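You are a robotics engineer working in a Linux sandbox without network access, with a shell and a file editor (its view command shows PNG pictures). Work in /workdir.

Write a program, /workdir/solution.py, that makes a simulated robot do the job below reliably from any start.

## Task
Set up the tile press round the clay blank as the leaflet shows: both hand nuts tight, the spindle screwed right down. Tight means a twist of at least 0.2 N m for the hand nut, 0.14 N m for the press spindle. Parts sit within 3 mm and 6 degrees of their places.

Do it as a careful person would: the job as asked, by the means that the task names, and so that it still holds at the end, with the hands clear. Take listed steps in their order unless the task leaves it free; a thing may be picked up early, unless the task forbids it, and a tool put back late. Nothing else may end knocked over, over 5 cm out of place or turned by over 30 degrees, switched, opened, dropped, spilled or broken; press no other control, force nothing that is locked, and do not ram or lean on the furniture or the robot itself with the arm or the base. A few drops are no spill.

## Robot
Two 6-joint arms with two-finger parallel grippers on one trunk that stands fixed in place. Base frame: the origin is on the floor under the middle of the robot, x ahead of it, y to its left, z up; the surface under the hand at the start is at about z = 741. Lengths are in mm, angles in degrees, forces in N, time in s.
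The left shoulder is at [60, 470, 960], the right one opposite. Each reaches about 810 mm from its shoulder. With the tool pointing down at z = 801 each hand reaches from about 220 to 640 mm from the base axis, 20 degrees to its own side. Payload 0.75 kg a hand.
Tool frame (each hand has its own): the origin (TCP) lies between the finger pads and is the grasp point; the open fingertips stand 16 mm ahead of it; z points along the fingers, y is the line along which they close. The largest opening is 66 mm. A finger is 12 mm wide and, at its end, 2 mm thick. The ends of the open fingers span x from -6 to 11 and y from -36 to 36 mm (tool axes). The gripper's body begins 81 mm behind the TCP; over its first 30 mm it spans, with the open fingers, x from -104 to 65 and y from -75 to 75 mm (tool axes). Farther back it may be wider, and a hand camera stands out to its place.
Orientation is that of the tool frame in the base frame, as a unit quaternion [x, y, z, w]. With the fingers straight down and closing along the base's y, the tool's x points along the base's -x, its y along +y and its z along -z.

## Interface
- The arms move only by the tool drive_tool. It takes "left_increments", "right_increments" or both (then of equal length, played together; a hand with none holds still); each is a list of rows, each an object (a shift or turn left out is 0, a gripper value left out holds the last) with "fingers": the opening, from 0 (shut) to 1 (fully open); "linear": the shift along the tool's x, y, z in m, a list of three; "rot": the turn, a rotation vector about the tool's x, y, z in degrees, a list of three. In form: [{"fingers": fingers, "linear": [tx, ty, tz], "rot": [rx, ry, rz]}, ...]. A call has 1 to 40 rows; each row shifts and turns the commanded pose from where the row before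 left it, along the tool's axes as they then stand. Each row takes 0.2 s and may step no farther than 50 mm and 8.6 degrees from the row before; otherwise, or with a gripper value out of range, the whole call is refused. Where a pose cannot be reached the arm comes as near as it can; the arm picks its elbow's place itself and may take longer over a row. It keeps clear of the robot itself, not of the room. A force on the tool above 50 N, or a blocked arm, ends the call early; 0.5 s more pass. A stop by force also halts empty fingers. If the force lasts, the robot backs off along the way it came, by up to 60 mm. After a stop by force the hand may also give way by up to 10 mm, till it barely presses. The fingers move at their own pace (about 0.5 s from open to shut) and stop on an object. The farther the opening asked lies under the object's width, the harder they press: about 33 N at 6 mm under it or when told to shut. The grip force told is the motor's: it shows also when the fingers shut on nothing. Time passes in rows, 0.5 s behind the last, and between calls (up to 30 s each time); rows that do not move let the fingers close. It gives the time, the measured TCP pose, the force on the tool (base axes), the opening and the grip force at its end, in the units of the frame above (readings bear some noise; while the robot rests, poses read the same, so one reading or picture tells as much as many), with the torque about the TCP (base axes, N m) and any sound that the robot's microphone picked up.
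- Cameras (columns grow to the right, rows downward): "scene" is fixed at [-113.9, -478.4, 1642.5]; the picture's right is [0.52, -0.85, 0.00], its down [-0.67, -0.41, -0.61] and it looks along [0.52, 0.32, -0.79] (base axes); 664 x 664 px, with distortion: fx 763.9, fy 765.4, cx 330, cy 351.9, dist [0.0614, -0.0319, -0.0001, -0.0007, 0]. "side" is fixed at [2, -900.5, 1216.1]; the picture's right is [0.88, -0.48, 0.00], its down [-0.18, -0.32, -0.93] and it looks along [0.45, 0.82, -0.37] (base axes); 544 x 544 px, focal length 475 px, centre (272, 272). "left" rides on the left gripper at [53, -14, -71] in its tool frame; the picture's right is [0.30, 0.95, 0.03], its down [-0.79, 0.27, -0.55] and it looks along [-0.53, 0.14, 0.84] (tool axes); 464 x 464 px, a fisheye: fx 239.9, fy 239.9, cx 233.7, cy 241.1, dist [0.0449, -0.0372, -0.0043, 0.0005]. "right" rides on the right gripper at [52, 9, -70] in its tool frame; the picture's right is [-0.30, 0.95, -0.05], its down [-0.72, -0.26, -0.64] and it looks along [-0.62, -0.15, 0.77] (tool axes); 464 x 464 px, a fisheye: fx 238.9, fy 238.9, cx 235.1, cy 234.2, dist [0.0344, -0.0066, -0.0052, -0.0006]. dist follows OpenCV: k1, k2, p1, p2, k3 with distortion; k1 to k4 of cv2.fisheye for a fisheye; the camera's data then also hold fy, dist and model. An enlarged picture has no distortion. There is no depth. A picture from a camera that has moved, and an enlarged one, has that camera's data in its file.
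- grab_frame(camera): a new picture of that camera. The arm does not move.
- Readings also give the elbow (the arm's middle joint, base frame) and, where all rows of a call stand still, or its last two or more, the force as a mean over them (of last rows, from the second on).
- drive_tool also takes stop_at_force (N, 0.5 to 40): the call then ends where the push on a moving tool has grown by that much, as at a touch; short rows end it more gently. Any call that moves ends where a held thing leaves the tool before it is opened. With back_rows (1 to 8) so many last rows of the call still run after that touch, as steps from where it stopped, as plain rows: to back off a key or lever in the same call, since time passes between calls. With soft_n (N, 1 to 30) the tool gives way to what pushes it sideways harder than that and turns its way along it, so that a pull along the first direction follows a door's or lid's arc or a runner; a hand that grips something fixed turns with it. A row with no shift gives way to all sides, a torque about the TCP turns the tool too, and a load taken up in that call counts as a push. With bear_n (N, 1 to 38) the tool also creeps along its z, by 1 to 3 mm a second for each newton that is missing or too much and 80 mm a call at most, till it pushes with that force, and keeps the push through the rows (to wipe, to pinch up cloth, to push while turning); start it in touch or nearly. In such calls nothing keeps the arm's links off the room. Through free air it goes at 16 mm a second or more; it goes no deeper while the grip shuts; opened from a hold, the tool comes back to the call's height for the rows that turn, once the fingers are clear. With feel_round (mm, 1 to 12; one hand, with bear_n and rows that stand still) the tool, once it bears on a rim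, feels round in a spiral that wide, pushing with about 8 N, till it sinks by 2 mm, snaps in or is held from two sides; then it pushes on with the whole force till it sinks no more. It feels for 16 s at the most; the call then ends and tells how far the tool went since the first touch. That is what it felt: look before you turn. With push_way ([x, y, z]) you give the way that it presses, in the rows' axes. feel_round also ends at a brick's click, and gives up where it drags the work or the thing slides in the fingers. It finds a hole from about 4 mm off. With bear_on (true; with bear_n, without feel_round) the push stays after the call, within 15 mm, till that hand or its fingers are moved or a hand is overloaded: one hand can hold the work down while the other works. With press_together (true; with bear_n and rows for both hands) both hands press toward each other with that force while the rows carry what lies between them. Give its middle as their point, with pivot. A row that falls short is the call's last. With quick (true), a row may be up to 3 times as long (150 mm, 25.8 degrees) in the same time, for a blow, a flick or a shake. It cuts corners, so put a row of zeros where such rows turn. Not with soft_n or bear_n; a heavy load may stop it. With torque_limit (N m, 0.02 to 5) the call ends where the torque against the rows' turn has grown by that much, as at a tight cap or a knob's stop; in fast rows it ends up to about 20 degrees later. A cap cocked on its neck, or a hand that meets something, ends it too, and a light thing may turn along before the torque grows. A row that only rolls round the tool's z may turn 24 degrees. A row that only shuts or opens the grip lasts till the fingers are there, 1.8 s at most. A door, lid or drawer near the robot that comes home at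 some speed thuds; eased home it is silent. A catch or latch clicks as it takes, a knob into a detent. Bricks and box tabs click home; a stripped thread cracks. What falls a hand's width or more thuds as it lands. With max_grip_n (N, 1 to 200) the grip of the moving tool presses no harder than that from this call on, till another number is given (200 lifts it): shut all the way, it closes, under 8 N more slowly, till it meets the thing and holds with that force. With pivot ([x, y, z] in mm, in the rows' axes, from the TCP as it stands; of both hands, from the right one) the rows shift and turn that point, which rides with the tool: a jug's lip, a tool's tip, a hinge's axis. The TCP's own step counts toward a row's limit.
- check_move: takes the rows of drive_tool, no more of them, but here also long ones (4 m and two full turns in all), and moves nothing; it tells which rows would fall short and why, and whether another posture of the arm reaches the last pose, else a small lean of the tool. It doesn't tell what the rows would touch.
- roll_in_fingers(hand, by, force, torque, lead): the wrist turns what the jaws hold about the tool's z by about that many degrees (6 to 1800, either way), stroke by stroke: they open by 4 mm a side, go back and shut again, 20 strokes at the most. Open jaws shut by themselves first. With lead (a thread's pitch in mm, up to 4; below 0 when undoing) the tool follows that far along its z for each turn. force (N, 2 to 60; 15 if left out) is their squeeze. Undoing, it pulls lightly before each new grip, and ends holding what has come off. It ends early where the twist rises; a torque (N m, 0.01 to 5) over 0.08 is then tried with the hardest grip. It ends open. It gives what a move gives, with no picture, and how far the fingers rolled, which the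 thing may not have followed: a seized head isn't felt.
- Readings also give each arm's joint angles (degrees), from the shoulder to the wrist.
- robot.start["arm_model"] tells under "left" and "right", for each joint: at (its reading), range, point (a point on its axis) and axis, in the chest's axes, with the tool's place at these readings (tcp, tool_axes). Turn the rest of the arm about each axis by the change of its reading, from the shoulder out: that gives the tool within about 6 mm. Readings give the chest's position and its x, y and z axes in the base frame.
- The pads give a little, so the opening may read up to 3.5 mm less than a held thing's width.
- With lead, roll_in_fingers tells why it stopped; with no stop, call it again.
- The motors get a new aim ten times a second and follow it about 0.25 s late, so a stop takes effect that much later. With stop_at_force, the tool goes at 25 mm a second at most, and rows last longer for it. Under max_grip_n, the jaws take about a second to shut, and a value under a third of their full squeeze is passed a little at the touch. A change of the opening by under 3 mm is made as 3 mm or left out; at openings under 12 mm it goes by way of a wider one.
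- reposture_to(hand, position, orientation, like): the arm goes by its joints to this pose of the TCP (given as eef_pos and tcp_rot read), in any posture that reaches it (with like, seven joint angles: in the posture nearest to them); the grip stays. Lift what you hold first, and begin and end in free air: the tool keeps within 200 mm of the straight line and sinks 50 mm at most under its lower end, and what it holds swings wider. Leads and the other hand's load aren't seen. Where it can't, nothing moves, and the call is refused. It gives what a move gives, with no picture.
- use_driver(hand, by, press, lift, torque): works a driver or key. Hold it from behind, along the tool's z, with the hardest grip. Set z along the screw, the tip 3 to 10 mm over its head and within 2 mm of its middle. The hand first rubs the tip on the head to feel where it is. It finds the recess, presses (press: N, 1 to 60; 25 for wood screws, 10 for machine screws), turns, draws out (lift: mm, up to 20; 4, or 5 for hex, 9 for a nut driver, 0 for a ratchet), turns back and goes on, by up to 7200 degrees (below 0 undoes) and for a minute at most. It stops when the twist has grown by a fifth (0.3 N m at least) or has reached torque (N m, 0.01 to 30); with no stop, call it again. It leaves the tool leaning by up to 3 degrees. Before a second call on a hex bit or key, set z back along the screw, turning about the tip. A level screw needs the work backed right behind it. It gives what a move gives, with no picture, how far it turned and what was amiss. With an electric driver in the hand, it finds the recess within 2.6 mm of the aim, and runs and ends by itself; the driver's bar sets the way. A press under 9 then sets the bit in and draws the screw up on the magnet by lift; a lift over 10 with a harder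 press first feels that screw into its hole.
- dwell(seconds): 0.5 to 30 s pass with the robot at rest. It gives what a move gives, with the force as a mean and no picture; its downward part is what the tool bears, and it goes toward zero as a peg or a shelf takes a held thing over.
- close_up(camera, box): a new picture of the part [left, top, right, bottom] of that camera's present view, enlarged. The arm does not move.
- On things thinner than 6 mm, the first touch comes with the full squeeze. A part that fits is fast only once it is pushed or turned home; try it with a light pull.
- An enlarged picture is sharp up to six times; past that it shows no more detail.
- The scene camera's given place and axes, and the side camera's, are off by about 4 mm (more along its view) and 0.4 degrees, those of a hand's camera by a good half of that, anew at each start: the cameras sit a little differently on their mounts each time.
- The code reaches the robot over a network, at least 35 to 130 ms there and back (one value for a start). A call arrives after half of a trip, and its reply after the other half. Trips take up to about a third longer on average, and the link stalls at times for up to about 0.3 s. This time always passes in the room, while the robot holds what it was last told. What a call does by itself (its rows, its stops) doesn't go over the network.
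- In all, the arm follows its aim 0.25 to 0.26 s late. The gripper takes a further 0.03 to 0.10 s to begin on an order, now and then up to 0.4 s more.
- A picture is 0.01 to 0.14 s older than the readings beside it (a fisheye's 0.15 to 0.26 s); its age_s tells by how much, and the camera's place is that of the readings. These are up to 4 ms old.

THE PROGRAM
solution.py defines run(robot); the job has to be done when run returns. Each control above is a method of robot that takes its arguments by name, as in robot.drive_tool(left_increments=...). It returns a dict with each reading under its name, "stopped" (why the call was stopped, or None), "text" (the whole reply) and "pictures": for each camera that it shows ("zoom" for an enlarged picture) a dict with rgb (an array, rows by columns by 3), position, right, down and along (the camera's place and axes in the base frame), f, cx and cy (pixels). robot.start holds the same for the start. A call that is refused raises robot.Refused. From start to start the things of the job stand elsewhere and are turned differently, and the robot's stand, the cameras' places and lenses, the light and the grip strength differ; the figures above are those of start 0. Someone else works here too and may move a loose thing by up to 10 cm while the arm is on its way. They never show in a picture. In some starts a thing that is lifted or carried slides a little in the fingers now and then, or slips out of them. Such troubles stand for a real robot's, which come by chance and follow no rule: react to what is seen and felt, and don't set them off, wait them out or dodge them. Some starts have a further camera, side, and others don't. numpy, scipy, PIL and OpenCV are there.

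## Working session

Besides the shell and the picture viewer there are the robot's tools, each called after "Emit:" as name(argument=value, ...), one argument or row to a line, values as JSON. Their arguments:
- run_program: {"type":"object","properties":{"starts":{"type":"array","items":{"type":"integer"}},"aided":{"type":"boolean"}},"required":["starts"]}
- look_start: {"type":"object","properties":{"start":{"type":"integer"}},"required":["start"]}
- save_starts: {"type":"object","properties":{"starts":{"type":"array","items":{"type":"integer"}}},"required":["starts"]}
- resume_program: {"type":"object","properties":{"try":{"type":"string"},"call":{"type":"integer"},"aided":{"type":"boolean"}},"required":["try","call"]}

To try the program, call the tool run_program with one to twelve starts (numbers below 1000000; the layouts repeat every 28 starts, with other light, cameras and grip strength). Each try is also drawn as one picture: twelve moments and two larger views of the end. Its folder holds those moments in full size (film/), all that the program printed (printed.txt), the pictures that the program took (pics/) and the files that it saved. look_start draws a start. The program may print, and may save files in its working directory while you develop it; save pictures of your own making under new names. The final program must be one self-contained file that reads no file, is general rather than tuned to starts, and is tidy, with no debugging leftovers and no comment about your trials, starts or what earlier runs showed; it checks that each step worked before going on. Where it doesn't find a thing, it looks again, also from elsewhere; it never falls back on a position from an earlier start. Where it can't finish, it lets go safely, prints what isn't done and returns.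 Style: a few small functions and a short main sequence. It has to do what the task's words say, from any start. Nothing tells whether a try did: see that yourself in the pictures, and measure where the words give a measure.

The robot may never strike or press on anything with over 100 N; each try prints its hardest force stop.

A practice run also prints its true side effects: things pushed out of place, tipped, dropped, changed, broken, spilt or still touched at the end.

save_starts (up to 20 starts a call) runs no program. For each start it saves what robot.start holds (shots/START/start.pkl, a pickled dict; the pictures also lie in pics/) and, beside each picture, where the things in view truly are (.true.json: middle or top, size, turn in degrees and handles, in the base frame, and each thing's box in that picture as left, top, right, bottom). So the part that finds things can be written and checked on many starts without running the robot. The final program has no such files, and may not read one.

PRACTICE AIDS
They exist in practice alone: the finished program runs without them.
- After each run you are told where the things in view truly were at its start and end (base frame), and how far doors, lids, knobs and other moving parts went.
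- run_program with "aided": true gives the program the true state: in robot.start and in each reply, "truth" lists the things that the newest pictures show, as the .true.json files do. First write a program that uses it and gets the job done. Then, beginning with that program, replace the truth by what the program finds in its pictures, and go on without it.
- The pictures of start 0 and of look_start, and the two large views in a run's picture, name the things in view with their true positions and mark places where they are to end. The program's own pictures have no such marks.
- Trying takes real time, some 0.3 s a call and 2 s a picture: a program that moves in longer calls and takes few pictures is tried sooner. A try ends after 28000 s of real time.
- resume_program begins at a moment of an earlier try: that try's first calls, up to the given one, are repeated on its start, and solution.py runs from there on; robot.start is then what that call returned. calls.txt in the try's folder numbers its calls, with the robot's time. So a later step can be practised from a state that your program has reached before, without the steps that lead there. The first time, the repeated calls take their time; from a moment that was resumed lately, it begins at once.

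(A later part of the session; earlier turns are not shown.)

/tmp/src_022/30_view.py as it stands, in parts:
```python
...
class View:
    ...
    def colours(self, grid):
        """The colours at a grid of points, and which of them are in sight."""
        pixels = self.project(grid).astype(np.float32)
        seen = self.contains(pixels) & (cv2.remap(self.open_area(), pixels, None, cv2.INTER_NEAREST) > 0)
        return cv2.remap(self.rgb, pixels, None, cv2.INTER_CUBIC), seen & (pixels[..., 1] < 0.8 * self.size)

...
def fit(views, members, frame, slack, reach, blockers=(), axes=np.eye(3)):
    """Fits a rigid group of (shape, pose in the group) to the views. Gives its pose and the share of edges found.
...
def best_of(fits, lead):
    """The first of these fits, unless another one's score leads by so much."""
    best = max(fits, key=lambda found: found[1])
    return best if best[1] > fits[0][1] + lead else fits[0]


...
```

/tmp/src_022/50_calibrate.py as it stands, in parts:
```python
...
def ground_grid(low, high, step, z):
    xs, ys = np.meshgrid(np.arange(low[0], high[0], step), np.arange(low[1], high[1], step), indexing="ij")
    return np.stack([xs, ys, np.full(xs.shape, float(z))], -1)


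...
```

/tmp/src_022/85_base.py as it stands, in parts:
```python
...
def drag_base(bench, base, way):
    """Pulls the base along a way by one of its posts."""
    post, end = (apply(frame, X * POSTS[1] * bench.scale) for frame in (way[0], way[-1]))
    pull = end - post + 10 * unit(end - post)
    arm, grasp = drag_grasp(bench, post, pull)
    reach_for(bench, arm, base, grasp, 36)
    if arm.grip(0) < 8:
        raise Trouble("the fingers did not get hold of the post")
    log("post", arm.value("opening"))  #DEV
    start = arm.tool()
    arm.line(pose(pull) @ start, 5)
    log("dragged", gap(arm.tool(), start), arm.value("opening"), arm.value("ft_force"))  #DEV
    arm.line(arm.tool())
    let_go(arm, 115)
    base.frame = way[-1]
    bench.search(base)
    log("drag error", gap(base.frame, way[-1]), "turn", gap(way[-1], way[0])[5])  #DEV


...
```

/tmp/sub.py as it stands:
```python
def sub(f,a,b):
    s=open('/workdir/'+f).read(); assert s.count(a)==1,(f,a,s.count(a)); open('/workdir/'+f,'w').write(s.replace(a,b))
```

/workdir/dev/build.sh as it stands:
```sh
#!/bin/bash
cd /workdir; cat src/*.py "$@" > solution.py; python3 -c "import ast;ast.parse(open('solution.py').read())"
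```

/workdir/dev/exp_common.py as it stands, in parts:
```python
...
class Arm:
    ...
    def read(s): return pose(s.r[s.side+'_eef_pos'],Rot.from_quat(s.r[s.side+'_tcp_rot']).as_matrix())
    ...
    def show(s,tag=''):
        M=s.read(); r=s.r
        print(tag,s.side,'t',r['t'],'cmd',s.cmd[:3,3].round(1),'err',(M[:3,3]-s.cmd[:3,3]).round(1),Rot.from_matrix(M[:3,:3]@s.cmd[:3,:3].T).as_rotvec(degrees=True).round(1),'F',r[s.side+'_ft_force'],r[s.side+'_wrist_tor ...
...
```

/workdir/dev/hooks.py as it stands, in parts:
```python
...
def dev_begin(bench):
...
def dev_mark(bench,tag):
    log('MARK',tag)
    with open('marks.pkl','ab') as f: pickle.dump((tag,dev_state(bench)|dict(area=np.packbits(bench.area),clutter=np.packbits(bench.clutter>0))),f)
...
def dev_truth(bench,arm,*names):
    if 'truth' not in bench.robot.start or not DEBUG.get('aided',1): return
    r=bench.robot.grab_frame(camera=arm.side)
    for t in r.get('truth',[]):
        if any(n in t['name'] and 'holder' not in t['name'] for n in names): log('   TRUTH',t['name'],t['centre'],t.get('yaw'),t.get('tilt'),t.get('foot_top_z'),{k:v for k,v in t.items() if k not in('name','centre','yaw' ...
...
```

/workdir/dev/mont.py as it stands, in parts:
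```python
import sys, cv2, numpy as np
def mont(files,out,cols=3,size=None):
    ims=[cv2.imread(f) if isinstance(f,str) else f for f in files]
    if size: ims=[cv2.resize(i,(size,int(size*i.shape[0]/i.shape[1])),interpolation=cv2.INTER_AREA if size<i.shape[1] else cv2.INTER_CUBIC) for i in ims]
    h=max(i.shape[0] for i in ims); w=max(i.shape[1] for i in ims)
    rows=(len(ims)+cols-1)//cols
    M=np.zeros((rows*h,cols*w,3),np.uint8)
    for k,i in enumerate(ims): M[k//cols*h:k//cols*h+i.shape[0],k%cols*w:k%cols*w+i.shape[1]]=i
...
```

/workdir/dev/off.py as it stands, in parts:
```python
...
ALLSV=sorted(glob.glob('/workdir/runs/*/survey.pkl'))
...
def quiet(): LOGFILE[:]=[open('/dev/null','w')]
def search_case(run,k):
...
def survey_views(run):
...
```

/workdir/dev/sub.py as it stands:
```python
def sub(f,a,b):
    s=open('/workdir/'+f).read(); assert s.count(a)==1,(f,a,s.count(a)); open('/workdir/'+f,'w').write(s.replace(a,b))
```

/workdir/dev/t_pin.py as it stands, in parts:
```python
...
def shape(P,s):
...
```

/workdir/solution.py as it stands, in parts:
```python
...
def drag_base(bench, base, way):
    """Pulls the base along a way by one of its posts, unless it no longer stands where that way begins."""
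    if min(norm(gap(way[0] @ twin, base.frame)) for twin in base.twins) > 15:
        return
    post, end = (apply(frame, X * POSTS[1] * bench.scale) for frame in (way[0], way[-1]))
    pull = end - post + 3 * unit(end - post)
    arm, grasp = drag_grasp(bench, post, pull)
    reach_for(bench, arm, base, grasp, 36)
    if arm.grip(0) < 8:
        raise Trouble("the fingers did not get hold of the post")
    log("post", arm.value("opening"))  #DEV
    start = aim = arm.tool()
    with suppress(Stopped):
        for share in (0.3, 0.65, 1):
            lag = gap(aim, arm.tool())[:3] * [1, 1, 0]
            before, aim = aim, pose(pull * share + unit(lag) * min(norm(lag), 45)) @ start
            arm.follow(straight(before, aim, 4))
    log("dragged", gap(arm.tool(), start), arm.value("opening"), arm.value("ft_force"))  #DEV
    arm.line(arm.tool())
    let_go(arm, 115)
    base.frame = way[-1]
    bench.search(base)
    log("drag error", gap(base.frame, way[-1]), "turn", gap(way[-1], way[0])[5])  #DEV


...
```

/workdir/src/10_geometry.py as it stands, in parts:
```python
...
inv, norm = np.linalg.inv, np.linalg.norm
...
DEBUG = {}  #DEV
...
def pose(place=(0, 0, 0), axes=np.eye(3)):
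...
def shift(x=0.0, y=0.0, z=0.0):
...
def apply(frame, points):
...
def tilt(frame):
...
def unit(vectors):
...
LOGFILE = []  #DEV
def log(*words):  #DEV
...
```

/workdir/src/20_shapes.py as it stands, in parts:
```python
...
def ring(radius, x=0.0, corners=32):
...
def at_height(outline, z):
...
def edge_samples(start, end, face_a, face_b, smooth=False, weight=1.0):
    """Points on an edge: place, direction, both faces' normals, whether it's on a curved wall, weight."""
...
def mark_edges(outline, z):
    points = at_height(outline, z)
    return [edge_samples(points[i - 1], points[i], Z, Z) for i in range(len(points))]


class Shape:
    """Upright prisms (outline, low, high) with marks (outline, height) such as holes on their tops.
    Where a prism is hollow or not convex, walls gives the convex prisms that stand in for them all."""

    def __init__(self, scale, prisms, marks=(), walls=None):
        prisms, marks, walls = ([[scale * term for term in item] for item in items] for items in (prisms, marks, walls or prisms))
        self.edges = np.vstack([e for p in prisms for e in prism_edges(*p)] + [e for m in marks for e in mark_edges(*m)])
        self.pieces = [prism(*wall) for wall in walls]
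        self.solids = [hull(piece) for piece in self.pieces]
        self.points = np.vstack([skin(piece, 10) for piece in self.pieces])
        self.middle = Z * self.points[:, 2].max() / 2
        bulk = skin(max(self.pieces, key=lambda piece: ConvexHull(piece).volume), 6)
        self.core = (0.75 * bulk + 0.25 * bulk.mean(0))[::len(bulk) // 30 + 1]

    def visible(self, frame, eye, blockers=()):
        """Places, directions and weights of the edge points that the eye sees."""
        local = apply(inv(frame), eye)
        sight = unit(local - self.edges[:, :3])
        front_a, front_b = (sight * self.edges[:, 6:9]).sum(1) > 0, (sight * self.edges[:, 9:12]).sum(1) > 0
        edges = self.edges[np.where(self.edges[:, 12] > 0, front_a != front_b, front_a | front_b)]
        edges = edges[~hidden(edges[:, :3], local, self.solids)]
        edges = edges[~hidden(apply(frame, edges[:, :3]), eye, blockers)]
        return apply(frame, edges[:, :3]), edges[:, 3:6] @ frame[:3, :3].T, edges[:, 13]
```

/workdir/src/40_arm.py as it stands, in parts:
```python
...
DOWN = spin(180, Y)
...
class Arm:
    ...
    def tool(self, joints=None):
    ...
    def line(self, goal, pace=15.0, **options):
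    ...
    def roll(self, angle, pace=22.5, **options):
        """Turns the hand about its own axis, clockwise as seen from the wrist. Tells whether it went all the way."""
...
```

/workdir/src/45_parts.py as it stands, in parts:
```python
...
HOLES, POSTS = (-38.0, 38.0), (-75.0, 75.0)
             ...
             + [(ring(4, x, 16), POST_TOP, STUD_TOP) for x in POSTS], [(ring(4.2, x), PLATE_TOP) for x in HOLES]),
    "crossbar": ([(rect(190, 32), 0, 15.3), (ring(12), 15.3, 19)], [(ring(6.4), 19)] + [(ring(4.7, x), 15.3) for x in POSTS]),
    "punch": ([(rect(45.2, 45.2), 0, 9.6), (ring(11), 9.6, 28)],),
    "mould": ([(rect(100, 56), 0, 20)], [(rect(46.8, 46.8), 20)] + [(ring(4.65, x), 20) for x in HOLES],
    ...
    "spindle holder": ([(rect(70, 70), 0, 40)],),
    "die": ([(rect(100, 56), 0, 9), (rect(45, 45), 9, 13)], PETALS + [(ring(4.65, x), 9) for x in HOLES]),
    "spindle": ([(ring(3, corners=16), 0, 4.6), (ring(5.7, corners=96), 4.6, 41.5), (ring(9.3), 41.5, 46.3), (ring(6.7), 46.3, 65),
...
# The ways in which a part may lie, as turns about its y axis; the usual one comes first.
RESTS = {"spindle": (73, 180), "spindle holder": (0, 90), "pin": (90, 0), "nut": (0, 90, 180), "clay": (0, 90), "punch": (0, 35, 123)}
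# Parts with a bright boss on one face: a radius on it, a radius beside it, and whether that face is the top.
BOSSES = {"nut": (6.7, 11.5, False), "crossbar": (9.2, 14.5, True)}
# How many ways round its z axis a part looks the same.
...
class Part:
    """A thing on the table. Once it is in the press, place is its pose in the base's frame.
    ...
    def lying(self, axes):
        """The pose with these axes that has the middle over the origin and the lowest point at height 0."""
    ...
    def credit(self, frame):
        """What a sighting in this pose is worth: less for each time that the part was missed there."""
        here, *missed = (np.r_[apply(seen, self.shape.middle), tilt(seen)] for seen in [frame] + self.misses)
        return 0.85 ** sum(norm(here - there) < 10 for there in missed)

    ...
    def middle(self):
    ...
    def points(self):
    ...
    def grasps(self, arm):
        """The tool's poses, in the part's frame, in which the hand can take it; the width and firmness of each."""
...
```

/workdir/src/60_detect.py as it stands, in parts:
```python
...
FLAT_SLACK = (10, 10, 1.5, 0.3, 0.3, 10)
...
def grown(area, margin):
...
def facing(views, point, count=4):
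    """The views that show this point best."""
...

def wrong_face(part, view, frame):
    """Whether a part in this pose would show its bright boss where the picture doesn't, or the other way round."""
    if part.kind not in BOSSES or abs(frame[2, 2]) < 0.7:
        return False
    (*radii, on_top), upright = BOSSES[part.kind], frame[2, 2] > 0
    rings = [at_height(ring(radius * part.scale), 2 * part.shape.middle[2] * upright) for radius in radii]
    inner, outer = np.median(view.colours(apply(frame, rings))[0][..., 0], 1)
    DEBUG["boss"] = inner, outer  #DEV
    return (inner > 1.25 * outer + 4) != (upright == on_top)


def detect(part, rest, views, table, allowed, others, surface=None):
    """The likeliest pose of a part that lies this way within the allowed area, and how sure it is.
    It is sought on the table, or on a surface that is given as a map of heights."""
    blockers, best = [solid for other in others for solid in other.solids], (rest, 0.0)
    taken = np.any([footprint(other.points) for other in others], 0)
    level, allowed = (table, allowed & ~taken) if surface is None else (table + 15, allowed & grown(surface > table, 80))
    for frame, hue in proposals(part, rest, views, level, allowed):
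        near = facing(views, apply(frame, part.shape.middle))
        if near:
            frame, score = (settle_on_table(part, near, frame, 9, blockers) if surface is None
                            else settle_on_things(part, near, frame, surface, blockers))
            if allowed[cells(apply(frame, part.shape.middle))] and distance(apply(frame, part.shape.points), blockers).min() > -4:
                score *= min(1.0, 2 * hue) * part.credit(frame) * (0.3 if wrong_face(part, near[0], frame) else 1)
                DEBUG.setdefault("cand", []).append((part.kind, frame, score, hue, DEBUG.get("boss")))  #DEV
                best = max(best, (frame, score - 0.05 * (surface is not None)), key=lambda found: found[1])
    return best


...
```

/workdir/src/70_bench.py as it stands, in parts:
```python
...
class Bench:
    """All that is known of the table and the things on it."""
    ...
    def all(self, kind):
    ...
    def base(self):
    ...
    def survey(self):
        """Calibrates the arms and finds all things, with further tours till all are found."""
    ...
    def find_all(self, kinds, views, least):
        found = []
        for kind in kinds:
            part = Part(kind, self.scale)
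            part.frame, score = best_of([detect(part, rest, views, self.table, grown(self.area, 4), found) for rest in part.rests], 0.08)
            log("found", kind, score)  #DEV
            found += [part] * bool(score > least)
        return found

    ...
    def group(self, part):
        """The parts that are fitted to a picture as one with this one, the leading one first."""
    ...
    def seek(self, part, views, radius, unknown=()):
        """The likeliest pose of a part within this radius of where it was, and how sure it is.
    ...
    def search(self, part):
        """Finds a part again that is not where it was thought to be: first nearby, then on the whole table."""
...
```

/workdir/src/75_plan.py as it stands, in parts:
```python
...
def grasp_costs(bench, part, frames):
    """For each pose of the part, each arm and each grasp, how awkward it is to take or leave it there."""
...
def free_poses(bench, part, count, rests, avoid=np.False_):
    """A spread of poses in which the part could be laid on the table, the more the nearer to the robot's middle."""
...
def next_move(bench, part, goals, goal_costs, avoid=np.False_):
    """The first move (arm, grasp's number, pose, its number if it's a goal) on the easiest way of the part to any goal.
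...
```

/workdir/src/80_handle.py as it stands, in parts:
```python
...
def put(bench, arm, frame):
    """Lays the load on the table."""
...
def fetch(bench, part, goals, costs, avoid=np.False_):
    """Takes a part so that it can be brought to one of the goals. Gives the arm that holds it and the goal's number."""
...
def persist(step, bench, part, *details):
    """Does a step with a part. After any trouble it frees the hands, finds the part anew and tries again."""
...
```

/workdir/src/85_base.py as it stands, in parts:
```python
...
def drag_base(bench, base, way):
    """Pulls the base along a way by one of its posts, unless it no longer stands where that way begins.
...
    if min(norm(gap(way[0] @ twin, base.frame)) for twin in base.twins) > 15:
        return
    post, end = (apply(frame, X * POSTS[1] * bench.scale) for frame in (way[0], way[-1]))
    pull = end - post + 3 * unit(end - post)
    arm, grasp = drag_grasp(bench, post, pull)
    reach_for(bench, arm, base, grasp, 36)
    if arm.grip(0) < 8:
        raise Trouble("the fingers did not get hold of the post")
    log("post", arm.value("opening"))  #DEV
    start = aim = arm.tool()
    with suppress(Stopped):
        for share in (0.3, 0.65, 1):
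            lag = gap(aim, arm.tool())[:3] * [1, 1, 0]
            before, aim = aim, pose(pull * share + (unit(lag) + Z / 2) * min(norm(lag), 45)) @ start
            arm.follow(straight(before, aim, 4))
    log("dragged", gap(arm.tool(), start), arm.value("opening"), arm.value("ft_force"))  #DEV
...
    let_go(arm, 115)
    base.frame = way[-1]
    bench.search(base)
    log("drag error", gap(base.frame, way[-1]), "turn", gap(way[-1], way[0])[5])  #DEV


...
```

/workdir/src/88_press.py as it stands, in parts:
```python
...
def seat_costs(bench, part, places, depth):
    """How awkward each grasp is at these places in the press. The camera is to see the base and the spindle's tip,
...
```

Emit:
resume_program(
  try="030_start102",
  call=196,
)

```text
start 102: the program ran to its end; ended at 388 s after 18 calls; force stops 0; side effects: press base is still touched; picture: runs/032_start102/film.png
truly, at the start (base frame, mm): press base middle [565.0, -4.0, 796.0], turned 130.0 degrees; guide pin middle [463.0, 126.0, 763.0], turned 115.0 degrees; guide pin middle [438.0, 98.0, 763.0], turned 44.0 degrees; flower die middle [356.0, 274.0, 743.0], turned 84.0 degrees; tile mould middle [511.0, 253.0, 746.0], turned -65.0 degrees; clay blank middle [465.0, 341.0, 742.0], turned 80.0 degrees; square punch middle [337.0, 3.0, 750.0], turned 25.0 degrees; press crossbar middle [411.0, -36.0, 746.0], turned 88.0 degrees; hand nut middle [370.0, -171.0, 744.0], turned -81.0 degrees; hand nut middle [323.0, -184.0, 744.0], turned -34.0 degrees; press spindle middle [497.0, -278.0, 752.0], turned -45.0 degrees; spindle holder middle [549.0, -230.0, 770.0], turned 130.0 degrees; pin holder middle [451.0, 112.0, 746.0], turned -133.0 degrees
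truly, at the end (base frame, mm): press base middle [561.0, 178.0, 796.0], turned 81.0 degrees; guide pin middle [463.0, 126.0, 763.0], turned 115.0 degrees; guide pin middle [438.0, 98.0, 763.0], turned 44.0 degrees; flower die middle [356.0, 274.0, 743.0], turned 84.0 degrees; tile mould middle [352.0, 122.0, 746.0], turned 61.0 degrees; clay blank middle [440.0, 272.0, 742.0], turned -135.0 degrees; square punch middle [337.0, 3.0, 750.0], turned 25.0 degrees; press crossbar middle [411.0, -36.0, 746.0], turned 88.0 degrees; hand nut middle [370.0, -171.0, 744.0], turned -81.0 degrees; hand nut middle [323.0, -184.0, 744.0], turned -34.0 degrees; press spindle middle [497.0, -278.0, 752.0], turned -45.0 degrees; pin holder middle [451.0, 112.0, 746.0], turned -133.0 degrees; leaflet middle [811.0, 102.0, 865.0], turned -87.0 degrees; folded orange t-shirt middle [393.0, 574.0, 747.0]; folded orange t-shirt middle [398.0, 581.0, 767.0]
361 20 0 [-5.13  0.27  0.62] [  8.5  -6.8 -13.8] [-0.31  3.32  0.49]
363 20 30 [-5.95  0.49  1.12] [  2.9  -9.6 -15.4] [-3.29  3.22  0.55]
364 20 45 [-3.    5.14  2.36] [ -4.4  -6.8 -11.4] [-4.16  1.24  0.66]
366 20 60 [ 6.01 15.84  5.32] [ -5.6  -6.8 -10.7] [-4.22  1.08  0.35]
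367 20 72 [ 6.41 16.26  5.41] [-7.8 -8.7 -8.3] [-5.4   0.83  0.83]
370 35 0 [-10.86   0.64   1.54] [  9.2  -7.3 -18.6] [-0.55  4.67  0.7 ]
372 35 30 [-10.27   1.92   2.66] [ -1.7  -6.5 -13.9] [-3.4   2.55  1.11]
374 35 45 [-1.29 10.82  7.41] [ -3.   -6.1 -13.3] [-3.53  2.26  0.71]
375 35 60 [ 3.28 16.22 10.9 ] [ -5.2  -7.8 -11.5] [-4.38  1.83  0.8 ]
376 35 72 [ 7.31 21.33 12.76] [-6.3 -6.8 -8.5] [-4.85  1.35  1.37]
380 50 0 [-14.52   0.64   5.2 ] [  8.2  -5.7 -23. ] [-0.73  5.62  1.14]
383 50 30 [-7.4   5.54 12.33] [ -1.   -6.6 -17.6] [-2.83  3.07  1.17]
384 50 45 [-0.75 10.42 17.91] [ -3.6  -5.7 -14.6] [-3.57  2.69  0.75]
385 50 60 [ 3.8  16.12 21.88] [ -6.9  -7.  -11.5] [-4.3   2.04  1.19]
386 50 72 [12.41 26.18 27.39] [ -9.7  -4.5 -12.1] [-4.21  1.46  1.19]
```

```bash
cd /workdir && cat > /tmp/p.py <<'E'
exec(open('dev/sub.py').read())
sub('src/85_base.py','''    """Pulls the base along a way by one of its posts, unless it no longer stands where that way begins."""''',
'''    """Pulls the base along a way by one of its posts, unless it no longer stands where that way begins.
    The more the hand lags, the farther ahead it aims and the more weight it takes off the table."""''')
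sub('src/85_base.py','pose(pull * share + unit(lag) * min(norm(lag), 45)) @ start','pose(pull * share + (unit(lag) + Z / 2) * min(norm(lag), 45)) @ start')
sub('src/85_base.py','    arm.line(arm.tool())\n','    arm.line(shift(z=start[2, 3] - arm.tool()[2, 3] - 3) @ arm.tool(), 4)\n')
E
python3 /tmp/p.py; python3 - <<'E'
import glob,re
for f in sorted(glob.glob('/workdir/runs/0[23]*/log.txt')):
    L=open(f).read().split('\n'); kind=None
    for i,l in enumerate(L):
        m=re.match(r'\d+ pick (\w+)',l)
        if m: kind=m.group(1)
        if 'TROUBLE' in l and ('left the tool' in l or 'slipped' in l):
            tr=[x.split('TRUTH')[1][:70] for x in L[i+1:i+3] if 'TRUTH' in x]
            print(f.split('/')[-2],kind,tr)
E
```

```text
022_start12 die [' flower die [569.0, 38.0, 751.0] 97.0 0 [745.0, 757.0] {}']
022_start26 mould [' tile mould [464.0, 252.0, 757.0] 4.0 0 [747.0, 766.0] {}']
022_start26 crossbar [' press crossbar [390.0, -67.0, 756.0] -90.0 0 [747.0, 765.0] {}']
022_start9 spindle [' press spindle [384.0, -66.0, 753.0] 46.0 73 [716.0, 790.0] {}']
024_start50 punch []
024_start50 clay []
025_start10 clay [' clay blank [354.0, -137.0, 752.0] -16.0 0 [746.0, 757.0] {}']
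025_start3 clay [' clay blank [388.0, -184.0, 774.0] -139.0 0 [769.0, 779.0] {}']
025_start8 clay [' clay blank [379.0, -23.0, 743.0] 110.0 0 [738.0, 748.0] {}']
026_start16 crossbar [' press crossbar [416.0, -145.0, 747.0] -82.0 0 [738.0, 756.0] {}']
026_start17 clay [' clay blank [435.0, 9.0, 751.0] -155.0 0 [745.0, 756.0] {}']
027_start14 clay [' clay blank [388.0, 110.0, 743.0] -9.0 0 [737.0, 748.0] {}']
027_start16 pin [' guide pin [397.0, 26.0, 765.0] -57.0 0 [743.0, 788.0] {}', ' guide pin [425.0, -187.0, 763.0] -58.0 90 [758.0, 768.0] {}']
027_start24 punch [' square punch [425.0, -261.0, 752.0] -168.0 0 [739.0, 766.0] {}']
027_start25 die [' flower die [542.0, 168.0, 749.0] -36.0 0 [743.0, 756.0] {}']
028_start14 spindle [' press spindle [496.0, -258.0, 753.0] 175.0 73 [711.0, 795.0] {}']
029_start31 die [' flower die [413.0, 36.0, 742.0] 29.0 0 [735.0, 748.0] {}']
029_start35 die [' flower die [483.0, 276.0, 759.0] -90.0 0 [753.0, 766.0] {}']
029_start35 spindle [' press spindle [429.0, -158.0, 770.0] -176.0 180 [732.0, 809.0] {}']
029_start37 punch [' square punch [304.0, 21.0, 751.0] -168.0 0 [737.0, 765.0] {}']
030_start101 die []
030_start104 clay []
030_start117 punch []
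```

```bash
cd /workdir && cat > /tmp/q.py <<'E'
exec(open('/workdir/dev/off.py').read()); quiet()
def stat(p,v,f,z):
    g=v.colours(apply(f,p.scale*ground_grid((-50,-28),(51,29),1,z)))[0]; L=np.log(g.mean(2)+8)
    hp=cv2.GaussianBlur(L,(0,0),1)-cv2.GaussianBlur(L,(0,0),2.2)
    c=hp[36:65,14:43]
    return c.std()*1000,np.r_[hp[7:21,7:17],hp[7:21,-17:-7],hp[-21:-7,7:17],hp[-21:-7,-17:-7]].std()*1000,g
ims=[]
for path in ALLSV:
    run=path.split('/')[-2]
    if run<'022' or run>'031' or not os.path.exists(f'runs/{run}/marks.pkl'): continue
    try: b,V=survey_views(run)
    except Exception: continue
    p=b.all('die')[0]; v=facing(V,p.middle)[0]; f=fit([v],p.alone,p.frame,FLAT_SLACK,4)[0]
    a,c,g=stat(p,v,f,13); print(f'{a:.1f}/{c:.1f}',end=' '); ims.append(g)
b,p,V,_=search_case('030_start101',2); p.rests=[p.lying(DOWN)]; f,sc=b.seek(p,V,170); print('\n',apply(f,p.shape.middle),tilt(f),sc)
for v in V: a,c,g=stat(p,v,f,0); print(f'{a:.1f}/{c:.1f}'); ims.append(g)
ims+=[ims[0]*0]*(-len(ims)%15)
cv2.imwrite('/tmp/m.png',cv2.resize(np.vstack([np.hstack(ims[i:i+15]) for i in range(0,len(ims),15)])[...,::-1],None,fx=1.8,fy=1.8))
E
python3 /tmp/q.py
```

```text
38.3/117.0 30.6/4.3 12.3/4.2 26.0/3.4 30.5/27.4 30.8/3.9 31.6/2.5 37.2/4.2 42.7/5.9 39.3/4.9 30.3/3.9 29.5/4.5 32.1/4.0 39.1/5.3 20.6/4.2 33.3/4.7 38.4/6.1 42.1/188.3 45.0/5.6 34.1/3.2 40.9/4.8 33.0/3.4 43.4/6.1 42.0/3.2 35.6/2.0 30.9/3.4 46.9/117.7 29.8/4.4 33.9/4.2 39.5/92.5 5.4/40.8 35.4/2.0 30.1/3.4 30.0/4.4 39.5/4.6 31.3/3.1 42.2/2.7 40.5/87.0 5.2/2.8 30.8/3.4 29.8/3.8 45.2/5.4 34.4/3.2 40.8/4.9 7.0/4.7 2.7/2.3 42.7/3.6 38.5/2.3 45.8/3.1 5.7/8.1 6.8/4.6 5.2/1.9 38.1/4.3 28.6/3.2 33.9/5.3 44.0/4.5 38.5/3.4 49.1/6.3 32.9/5.5 
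 [525.53 260.47 757.18] 152.83445271636327 0.4470854861584338
5.8/24.1
5.6/30.8
```

View /tmp/m.png

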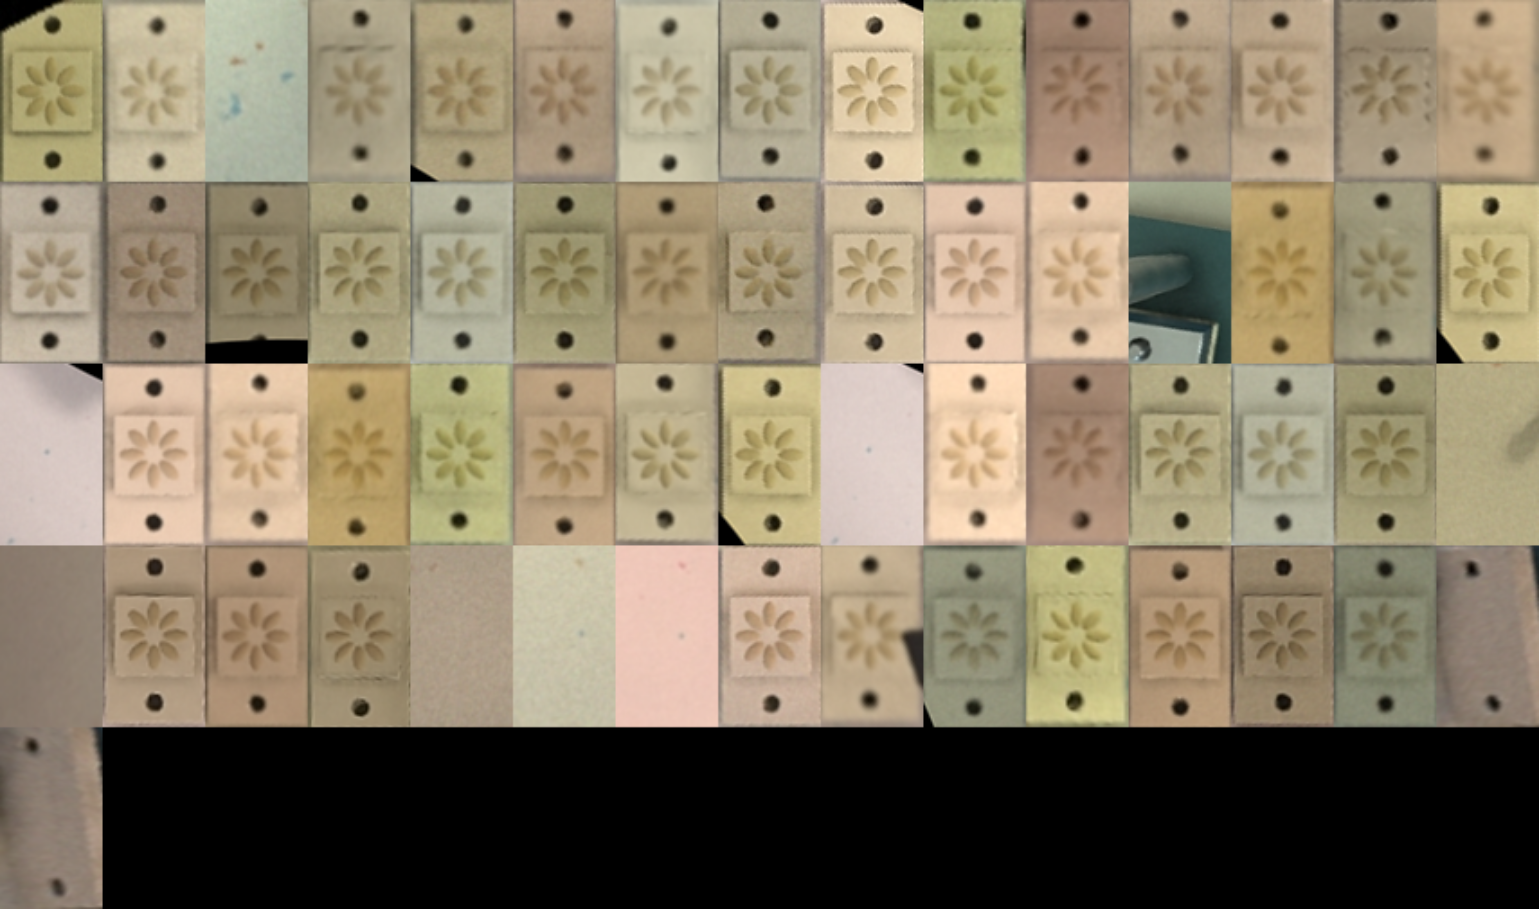

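```bash
cd /workdir && cat > /tmp/p.py <<'E'
exec(open('dev/sub.py').read())
sub('src/20_shapes.py','''    points = at_height(outline, z)
    return [edge_samples(points[i - 1], points[i], Z, Z) for i in range(len(points))]''','''    points, face = at_height(outline, z), Z if z else -Z
    return [edge_samples(points[i - 1], points[i], face, face) for i in range(len(points))]''')
sub('src/20_shapes.py','such as holes on their tops.','such as holes on their flat faces.')
sub('src/45_parts.py','''(ring(12), 15.3, 19)], [(ring(6.4), 19)] + [(ring(4.7, x), 15.3) for x in POSTS]),''','''(ring(12), 15.3, 19)],
                 [(ring(6.4), z) for z in (0, 19)] + [(ring(4.7, x), z) for x in POSTS for z in (0, 15.3)]),''')
sub('src/45_parts.py','PETALS + [(ring(4.65, x), 9) for x in HOLES]','PETALS + [(ring(4.65, x), z) for x in HOLES for z in (0, 9)]')
sub('src/45_parts.py','''"clay": (0, 90), "punch": (0, 35, 123)}''','''"clay": (0, 90), "punch": (0, 35, 123),
         "die": (0, 90, 180), "crossbar": (0, 90, 180)}''')
sub('src/45_parts.py','''# Parts with a bright boss on one face: a radius on it, a radius beside it, and whether that face is the top.
BOSSES = {"nut": (6.7, 11.5, False), "crossbar": (9.2, 14.5, True)}''','''# Parts with a bright boss or a flower on one face: a radius on it, a radius beside it, and whether that face is the top.
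FACES = {"nut": (6.7, 11.5, False), "crossbar": (9.2, 14.5, True), "die": (13.5, 24, True)}''')
s=open('src/60_detect.py').read(); a=s.index('def wrong_face'); b=s.index('def detect(')
s=s[:a]+'''def wrong_face(part, view, frame):
    """Whether a part in this pose would show its boss or flower where the picture doesn't, or the other way round."""
    if part.kind not in FACES or abs(frame[2, 2]) < 0.7:
        return False
    (*radii, on_top), upright = FACES[part.kind], frame[2, 2] > 0
    rings = [at_height(ring(radius * part.scale), 2 * part.shape.middle[2] * upright) for radius in radii]
    inner, outer = np.log(view.colours(apply(frame, rings))[0][..., 0] + 16.0)
    ripple, brighter = np.median(abs(inner - np.roll(inner, 2))), np.median(inner) - np.median(outer)
    DEBUG["boss"] = ripple, brighter  #DEV
    return (ripple > 0.035 if part.kind == "die" else brighter > 0.22) != (upright == on_top)


'''+s[b:]
open('src/60_detect.py','w').write(s)
sub('src/70_bench.py','''        found = []
        for kind in kinds:
            part = Part(kind, self.scale)
            part.frame, score = best_of([detect(part, rest, views, self.table, grown(self.area, 4), found) for rest in part.rests], 0.08)
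''','''        """Those of these things that the views show. Long ones are taken to be set out the right way up."""
        found = []
        for kind in kinds:
            part = Part(kind, self.scale)
            rests = part.rests[:1] if np.ptp(part.shape.points[:, 0]) > 85 else part.rests
            part.frame, score = best_of([detect(part, rest, views, self.table, grown(self.area, 4), found) for rest in rests], 0.08)
''')
E
python3 /tmp/p.py; cat > /tmp/q.py <<'E'
exec(open('/workdir/dev/off.py').read()); quiet()
for path in ALLSV:
    run=path.split('/')[-2]
    if run<'022' or run>'031' or not os.path.exists(f'runs/{run}/marks.pkl'): continue
    try: b,V=survey_views(run)
    except Exception: continue
    p=b.all('die')[0]; o=[]
    for v in facing(V,p.middle):
        f=fit([v],p.alone,p.frame,FLAT_SLACK,4)[0]; wrong_face(p,v,f@shift(2,1)); o.append(DEBUG['boss'][0])
    print(','.join(f'{x*1000:.0f}' for x in o),end=' ')
LOGFILE[:]=[]
b,p,V,_=search_case('030_start101',2); f,sc=b.seek(p,V,170); print('\n',apply(f,p.shape.middle),tilt(f),sc)
for v in V: wrong_face(p,v,f); print(DEBUG['boss'])
p.frame=f; places=pose(b.scale*Z*20.8)@np.array(p.twins); t=time.time()
print(len(p.grasps(b.arms[0])[0]),time.time()-t); next_move(b,p,b.base.frame@places,seat_costs(b,p,places,30)); print(time.time()-t)
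E
python3 /tmp/q.py
```

```text
112,111,128,95 102,99,86,100 12,128,143,24 96,50,32,32 87,85,60,39 104,114,118,87 93,107,74,76 105,111,102,79 108,112,114,105 139,140,132,127 67,83,80,60 99,107,114,114 114,115,109,107 96,108,75,80 71,81,68,45 116,116,125,74 114,113,121,114 96,87,82,85 82,96,96,59 96,78,100,74 78,92,98,113 64,11,6,62 156,130,137,130 110,114,118,114 90,82,87,97 99,111,71,90 55,120,56,123 72,92,96,70 128,150,101,134 107,112,104,31 4,114,112,4 94,86,90,97 100,107,112,105 65,87,88,71 135,131,103,109 87,102,70,131 159,107,134,85 129,103,99,39 4,111,107,106 114,99,112,112 72,6,5,55 59,102,106,66 108,44,87,93 93,96,100,70 21,24,15,15 7,76,6,13 74,4,97,4 110,89,99,45 106,6,6,5 16,11,105,122 14,10,10,113 4,133,4,129 97,53,97,61 83,78,84,94 90,72,101,113 150,11,14,139 71,76,74,90 91,97,98,111 85,59,98,80  search die 170 [  0.     0.    90.25   0.44 180.     0.    24.05   0.12  88.83   0.3  145.52   0.69]

 [525.86 260.88 759.41] 145.51538890691907 0.6897134197655121
(np.float64(0.009524097485347216), np.float64(0.00630916919326463))
(np.float64(0.019293202934678177), np.float64(0.006451702417953342))
294 0.11775517463684082
 plan die 1000.0 now 1000.0 direct 1000.0 arm 0 goal [459.27 257.08 765.04] lean 145.52 0.18 w 55.81Traceback (most recent call last):
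  File "/tmp/q.py", line 15, in <module>
    print(len(p.grasps(b.arms[0])[0]),time.time()-t); next_move(b,p,b.base.frame@places,seat_costs(b,p,places,30)); print(time.time()-t)
                                                      ~~~~~~~~~^^^^^^^^^^^^^^^^^^^^^^^^^^^^^^^^^^^^^^^^^^^^^^^^^^^
  File "/workdir/src/75_plan.py", line 88, in next_move
    raise Trouble(f"no hand can bring the {part.kind} to its place")
Trouble: no hand can bring the die to its place
```

```bash
cd /workdir && cat > dev/x_flip.py <<'E'

def run(robot):
    bench=Bench(robot); dev_begin(bench); DEBUG['search_truth']=1
    Part.may_rest=lambda self:self.rests
    def to_face(bench,part,k):
        if abs(part.frame[2,2]-part.rests[k][2,2])<.1: return
        goals=free_poses(bench,part,100,[part.rests[k]])
        arm,goal=fetch(bench,part,goals,grasp_costs(bench,part,goals)); put(bench,arm,goals[goal])
    bench.survey(); dev_mark(bench,'survey')
    for kind in ('die','crossbar'):
        try:
            for k in (2,0):
                part=bench.all(kind)[0]; persist(to_face,bench,part,k); bench.search(part); log('FLIPPED',kind,k,tilt(part.frame)); dev_truth(bench,bench.arms[0],kind)
        except Exception: log(traceback.format_exc()); print(traceback.format_exc()[-200:])
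E
dev/build.sh dev/hooks.py dev/x_flip.py
```

```text
(no output)
```

Emit:
run_program(
  starts=[0,4,7],
  aided=true,
)

```text
start 0: the program ran to its end; ended at 476 s after 284 calls; force stops 0; side effects: none; picture: runs/033_start0/film.png
truly, at the start (base frame, mm): press base middle [530.0, -102.0, 799.0], turned 172.0 degrees; guide pin middle [388.0, -100.0, 767.0], turned -105.0 degrees; guide pin middle [362.0, -126.0, 767.0], turned 76.0 degrees; flower die middle [413.0, 75.0, 747.0], turned 64.0 degrees; tile mould middle [474.0, 247.0, 750.0], turned 147.0 degrees; clay blank middle [409.0, -344.0, 746.0], turned 69.0 degrees; square punch middle [566.0, -225.0, 754.0], turned -171.0 degrees; press crossbar middle [409.0, -240.0, 750.0], turned -163.0 degrees; hand nut middle [277.0, -315.0, 748.0], turned 38.0 degrees; hand nut middle [303.0, 222.0, 748.0], turned 13.0 degrees; press spindle middle [655.0, -404.0, 756.0], turned -132.0 degrees; spindle holder middle [516.0, -387.0, 760.0], turned -62.0 degrees; pin holder middle [375.0, -113.0, 750.0], turned -134.0 degrees; folded orange t-shirt middle [407.0, 430.0, 770.0]; folded orange t-shirt middle [403.0, 422.0, 750.0]; leaflet middle [769.0, -45.0, 884.0], turned -96.0 degrees
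truly, at the end (base frame, mm): press base middle [530.0, -102.0, 799.0], turned 172.0 degrees; guide pin middle [388.0, -100.0, 767.0], turned -105.0 degrees; guide pin middle [362.0, -126.0, 767.0], turned 76.0 degrees; flower die middle [340.0, 56.0, 747.0], turned 60.0 degrees; tile mould middle [474.0, 247.0, 750.0], turned 147.0 degrees; clay blank middle [409.0, -344.0, 746.0], turned 69.0 degrees; square punch middle [566.0, -225.0, 754.0], turned -171.0 degrees; press crossbar middle [385.0, -243.0, 750.0], turned 150.0 degrees; hand nut middle [277.0, -315.0, 748.0], turned 38.0 degrees; hand nut middle [303.0, 222.0, 748.0], turned 13.0 degrees; press spindle middle [655.0, -404.0, 756.0], turned -132.0 degrees; spindle holder middle [516.0, -387.0, 760.0], turned -62.0 degrees; pin holder middle [375.0, -113.0, 750.0], turned -134.0 degrees; folded orange t-shirt middle [407.0, 430.0, 770.0]; folded orange t-shirt middle [403.0, 422.0, 750.0]

start 4: the program ran to its end; ended at 533 s after 302 calls; force stops 0; side effects: none; picture: runs/033_start4/film.png
truly, at the start (base frame, mm): press base middle [411.0, 57.0, 794.0], turned 114.0 degrees; guide pin middle [256.0, 241.0, 761.0], turned -128.0 degrees; guide pin middle [270.0, 206.0, 761.0], turned -109.0 degrees; flower die middle [468.0, 279.0, 741.0], turned 65.0 degrees; tile mould middle [570.0, 84.0, 744.0], turned -163.0 degrees; clay blank middle [433.0, 434.0, 740.0], turned -168.0 degrees; square punch middle [580.0, -144.0, 748.0], turned 172.0 degrees; press crossbar middle [253.0, -94.0, 744.0], turned 104.0 degrees; hand nut middle [334.0, -119.0, 742.0], turned -103.0 degrees; hand nut middle [354.0, -233.0, 742.0], turned -85.0 degrees; press spindle middle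 [490.0, -192.0, 750.0], turned 139.0 degrees; pin holder middle [263.0, 224.0, 744.0], turned -68.0 degrees; spindle holder middle [498.0, -137.0, 754.0], turned -100.0 degrees
truly, at the end (base frame, mm): press base middle [411.0, 57.0, 794.0], turned 114.0 degrees; guide pin middle [256.0, 241.0, 761.0], turned -128.0 degrees; guide pin middle [270.0, 206.0, 761.0], turned -109.0 degrees; flower die middle [303.0, 316.0, 741.0], turned 165.0 degrees; tile mould middle [570.0, 84.0, 744.0], turned -163.0 degrees; clay blank middle [433.0, 434.0, 740.0], turned -168.0 degrees; square punch middle [580.0, -144.0, 748.0], turned 172.0 degrees; press crossbar middle [350.0, 391.0, 744.0], turned -45.0 degrees; hand nut middle [334.0, -119.0, 742.0], turned -103.0 degrees; hand nut middle [354.0, -233.0, 742.0], turned -85.0 degrees; press spindle middle [490.0, -192.0, 750.0], turned 139.0 degrees; pin holder middle [263.0, 224.0, 744.0], turned -68.0 degrees; folded orange t-shirt middle [357.0, 632.0, 764.0]; folded orange t-shirt middle [353.0, 625.0, 744.0]
Trying again, as the die is not where it was.
Trying again, as the die did not stay where it was laid.

start 7: the program ran to its end; ended at 464 s after 278 calls; force stops 0; side effects: none; picture: runs/033_start7/film.png
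truly, at the start (base frame, mm): press base middle [480.0, 13.0, 793.0], turned -88.0 degrees; guide pin middle [332.0, 142.0, 759.0], turned -80.0 degrees; guide pin middle [340.0, 103.0, 759.0], turned 2.0 degrees; flower die middle [604.0, 34.0, 738.0], turned 134.0 degrees; tile mould middle [481.0, 163.0, 741.0], turned -6.0 degrees; clay blank middle [387.0, 270.0, 737.0], turned 135.0 degrees; square punch middle [613.0, -77.0, 745.0], turned 92.0 degrees; press crossbar middle [352.0, -126.0, 741.0], turned 62.0 degrees; hand nut middle [452.0, -195.0, 739.0], turned 93.0 degrees; hand nut middle [332.0, -269.0, 739.0], turned 142.0 degrees; press spindle middle [499.0, -269.0, 747.0], turned -65.0 degrees; spindle holder middle [554.0, -256.0, 751.0], turned -57.0 degrees; pin holder middle [336.0, 122.0, 741.0], turned -79.0 degrees
truly, at the end (base frame, mm): press base middle [480.0, 13.0, 793.0], turned -88.0 degrees; guide pin middle [332.0, 142.0, 759.0], turned -80.0 degrees; guide pin middle [340.0, 103.0, 759.0], turned 2.0 degrees; flower die middle [339.0, 386.0, 738.0], turned -60.0 degrees; tile mould middle [481.0, 163.0, 741.0], turned -6.0 degrees; clay blank middle [433.0, 334.0, 737.0], turned 135.0 degrees; square punch middle [613.0, -77.0, 745.0], turned 92.0 degrees; press crossbar middle [520.0, 369.0, 741.0], turned -120.0 degrees; hand nut middle [452.0, -195.0, 739.0], turned 93.0 degrees; hand nut middle [332.0, -269.0, 739.0], turned 142.0 degrees; press spindle middle [499.0, -269.0, 747.0], turned -65.0 degrees; folded orange t-shirt middle [435.0, 523.0, 760.0]; folded orange t-shirt middle [437.0, 515.0, 741.0]; pin holder middle [336.0, 122.0, 741.0], turned -79.0 degrees
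```

```bash
cd /workdir && for s in 0 4 7; do echo == $s; grep -E "FLIPPED|TRUTH|search|TROUBLE" runs/033_start$s/log.txt | cut -c1-130; done; grep -E "locate" runs/033_start*/log.txt | awk '{printf "%s%s ", substr($3,1,1), $4}'
```

```text
== 0
172 search die 170 [  0.07   0.11  90.24   0.66 179.97   0.84]
172 FLIPPED die 2 179.97
172    TRUTH flower die [340.0, -31.0, 747.0] 15.0 180 [741.0, 753.0] {}
297 search die 170 [  0.03   0.61  90.26   0.37 179.99   0.23  16.62   0.16 131.68   0.44 170.86   0.07]
297 FLIPPED die 0 0.03
297    TRUTH flower die [340.0, 56.0, 747.0] 60.0 0 [741.0, 753.0] {}
391 search crossbar 170 [  0.27   0.21  90.25   0.61 179.84   0.87]
391 FLIPPED crossbar 2 179.84
391    TRUTH press crossbar [444.0, -230.0, 750.0] 165.0 180 [741.0, 759.0] {}
471 search crossbar 170 [  0.12   0.84  90.41   0.5  179.96   0.56]
471 FLIPPED crossbar 0 0.12
471    TRUTH press crossbar [385.0, -243.0, 750.0] 150.0 0 [741.0, 759.0] {}
== 4
113 TROUBLE the die is not where it was
113    TRUTH flower die [548.0, 262.0, 741.0] 65.0 0 [735.0, 747.0] {}
130 search die 170 [  0.06   0.55  89.9    0.25 179.94   0.29   0.     0.    90.23   0.46 164.75   0.13]
214 search die 170 [  0.02   0.12  90.05   0.3  179.99   0.84]
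214 FLIPPED die 2 179.99
214    TRUTH flower die [484.0, 197.0, 741.0] -75.0 180 [735.0, 747.0] {}
249 TROUBLE the die did not stay where it was laid
249    TRUTH flower die [443.0, 297.0, 741.0] -119.0 180 [735.0, 747.0] {}
265 search die 170 [  0.01   0.16  90.36   0.37 179.98   0.86]
345 search die 170 [  0.03   0.61  90.11   0.48 179.97   0.25   0.45   0.56  93.05   0.59 179.85   0.2 ]
345 FLIPPED die 0 0.03
345    TRUTH flower die [303.0, 316.0, 741.0] 165.0 0 [735.0, 747.0] {}
441 search crossbar 170 [  0.11   0.2   89.9    0.3  179.96   0.84]
441 FLIPPED crossbar 2 179.96
441    TRUTH press crossbar [350.0, -43.0, 744.0] 105.0 180 [735.0, 753.0] {}
528 search crossbar 170 [  0.05   0.84  90.06   0.18 179.93   0.41]
528 FLIPPED crossbar 0 0.05
528    TRUTH press crossbar [350.0, 391.0, 744.0] -45.0 0 [735.0, 753.0] {}
== 7
207 search clay 110 [ 0.03  0.78 90.03  0.54]
207 search die 170 [  0.02   0.19  90.32   0.51 179.99   0.86]
207 FLIPPED die 2 179.99
207    TRUTH flower die [320.0, 394.0, 738.0] 71.0 180 [732.0, 744.0] {}
285 search die 170 [  0.07   0.64  89.9    0.34 179.99   0.33   2.61   0.6   91.53   0.42 179.54   0.1 ]
285 FLIPPED die 0 0.07
285    TRUTH flower die [339.0, 386.0, 738.0] -60.0 0 [732.0, 744.0] {}
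377 search crossbar 170 [  0.16   0.21  88.78   0.82 179.92   0.89]
377 FLIPPED crossbar 2 179.92
377    TRUTH press crossbar [336.0, -76.0, 741.0] 105.0 180 [732.0, 750.0] {}
459 search crossbar 170 [  0.07   0.91  90.25   0.42 179.98   0.43]
459 FLIPPED crossbar 0 0.07
459    TRUTH press crossbar [520.0, 369.0, 741.0] -120.0 0 [732.0, 750.0] {}
d0.76 d0.73 d0.69 d0.55 d0.45 d0.61 d0.69 d0.68 d0.83 d0.79 d0.78 d0.88 d0.71 d0.77 d0.82 d0.48 d0.64 d0.64 d0.68 d0.73 c0.88 c0.9 c0.89 c0.85 c0.69 c0.73 c0.78 c0.87 c0.87 c0.86 c0.83 c0.74 c0.67 c0.69 c0.71 c0.92 d0.02 d0.72 d0.69 d0.66 d0.53 d0.52 d0.46 d0.54 d0.59 d0.87 d0.85 d0.84 d0.33 d0.89 d0.84 d0.87 d0.5 d0.66 d0.7 d0.73 d0.77 c0.79 c0.72 c0.62 c0.66 c0.7 c0.76 c0.65 c0.85 c0.84 c0.81 c0.77 c0.77 c0.83 c0.84 c0.87 c0.88 d0.63 d0.63 d0.6 d0.71 d0.73 d0.71 d0.77 d0.68 d0.73 d0.72 d0.84 d0.86 d0.8 d0.77 d0.78 d0.63 d0.69 d0.74 d0.78 d0.74 c0.91 c0.89 c0.84 c0.94 c0.8 c0.83 c0.85 c0.89 c0.86 c0.9 c0.89 c0.8 c0.8 c0.83 c0.84 c0.9 
```

```bash
cd /workdir && cat > /tmp/p.py <<'E'
exec(open('dev/sub.py').read())
sub('src/45_parts.py','''less for each time that the part was missed there."""''','''less for each miss there, and for a long part standing on end."""''')
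sub('src/45_parts.py','''        return 0.85 ** sum(norm(here - there) < 10 for there in missed)''','''        on_end = np.ptp(apply(frame, self.shape.points)[:, 2]) > 88
        return 0.85 ** (sum(norm(here - there) < 10 for there in missed) + 3 * on_end)''')
E
python3 /tmp/p.py; dev/build.sh dev/hooks.py
```

```text
(no output)
```

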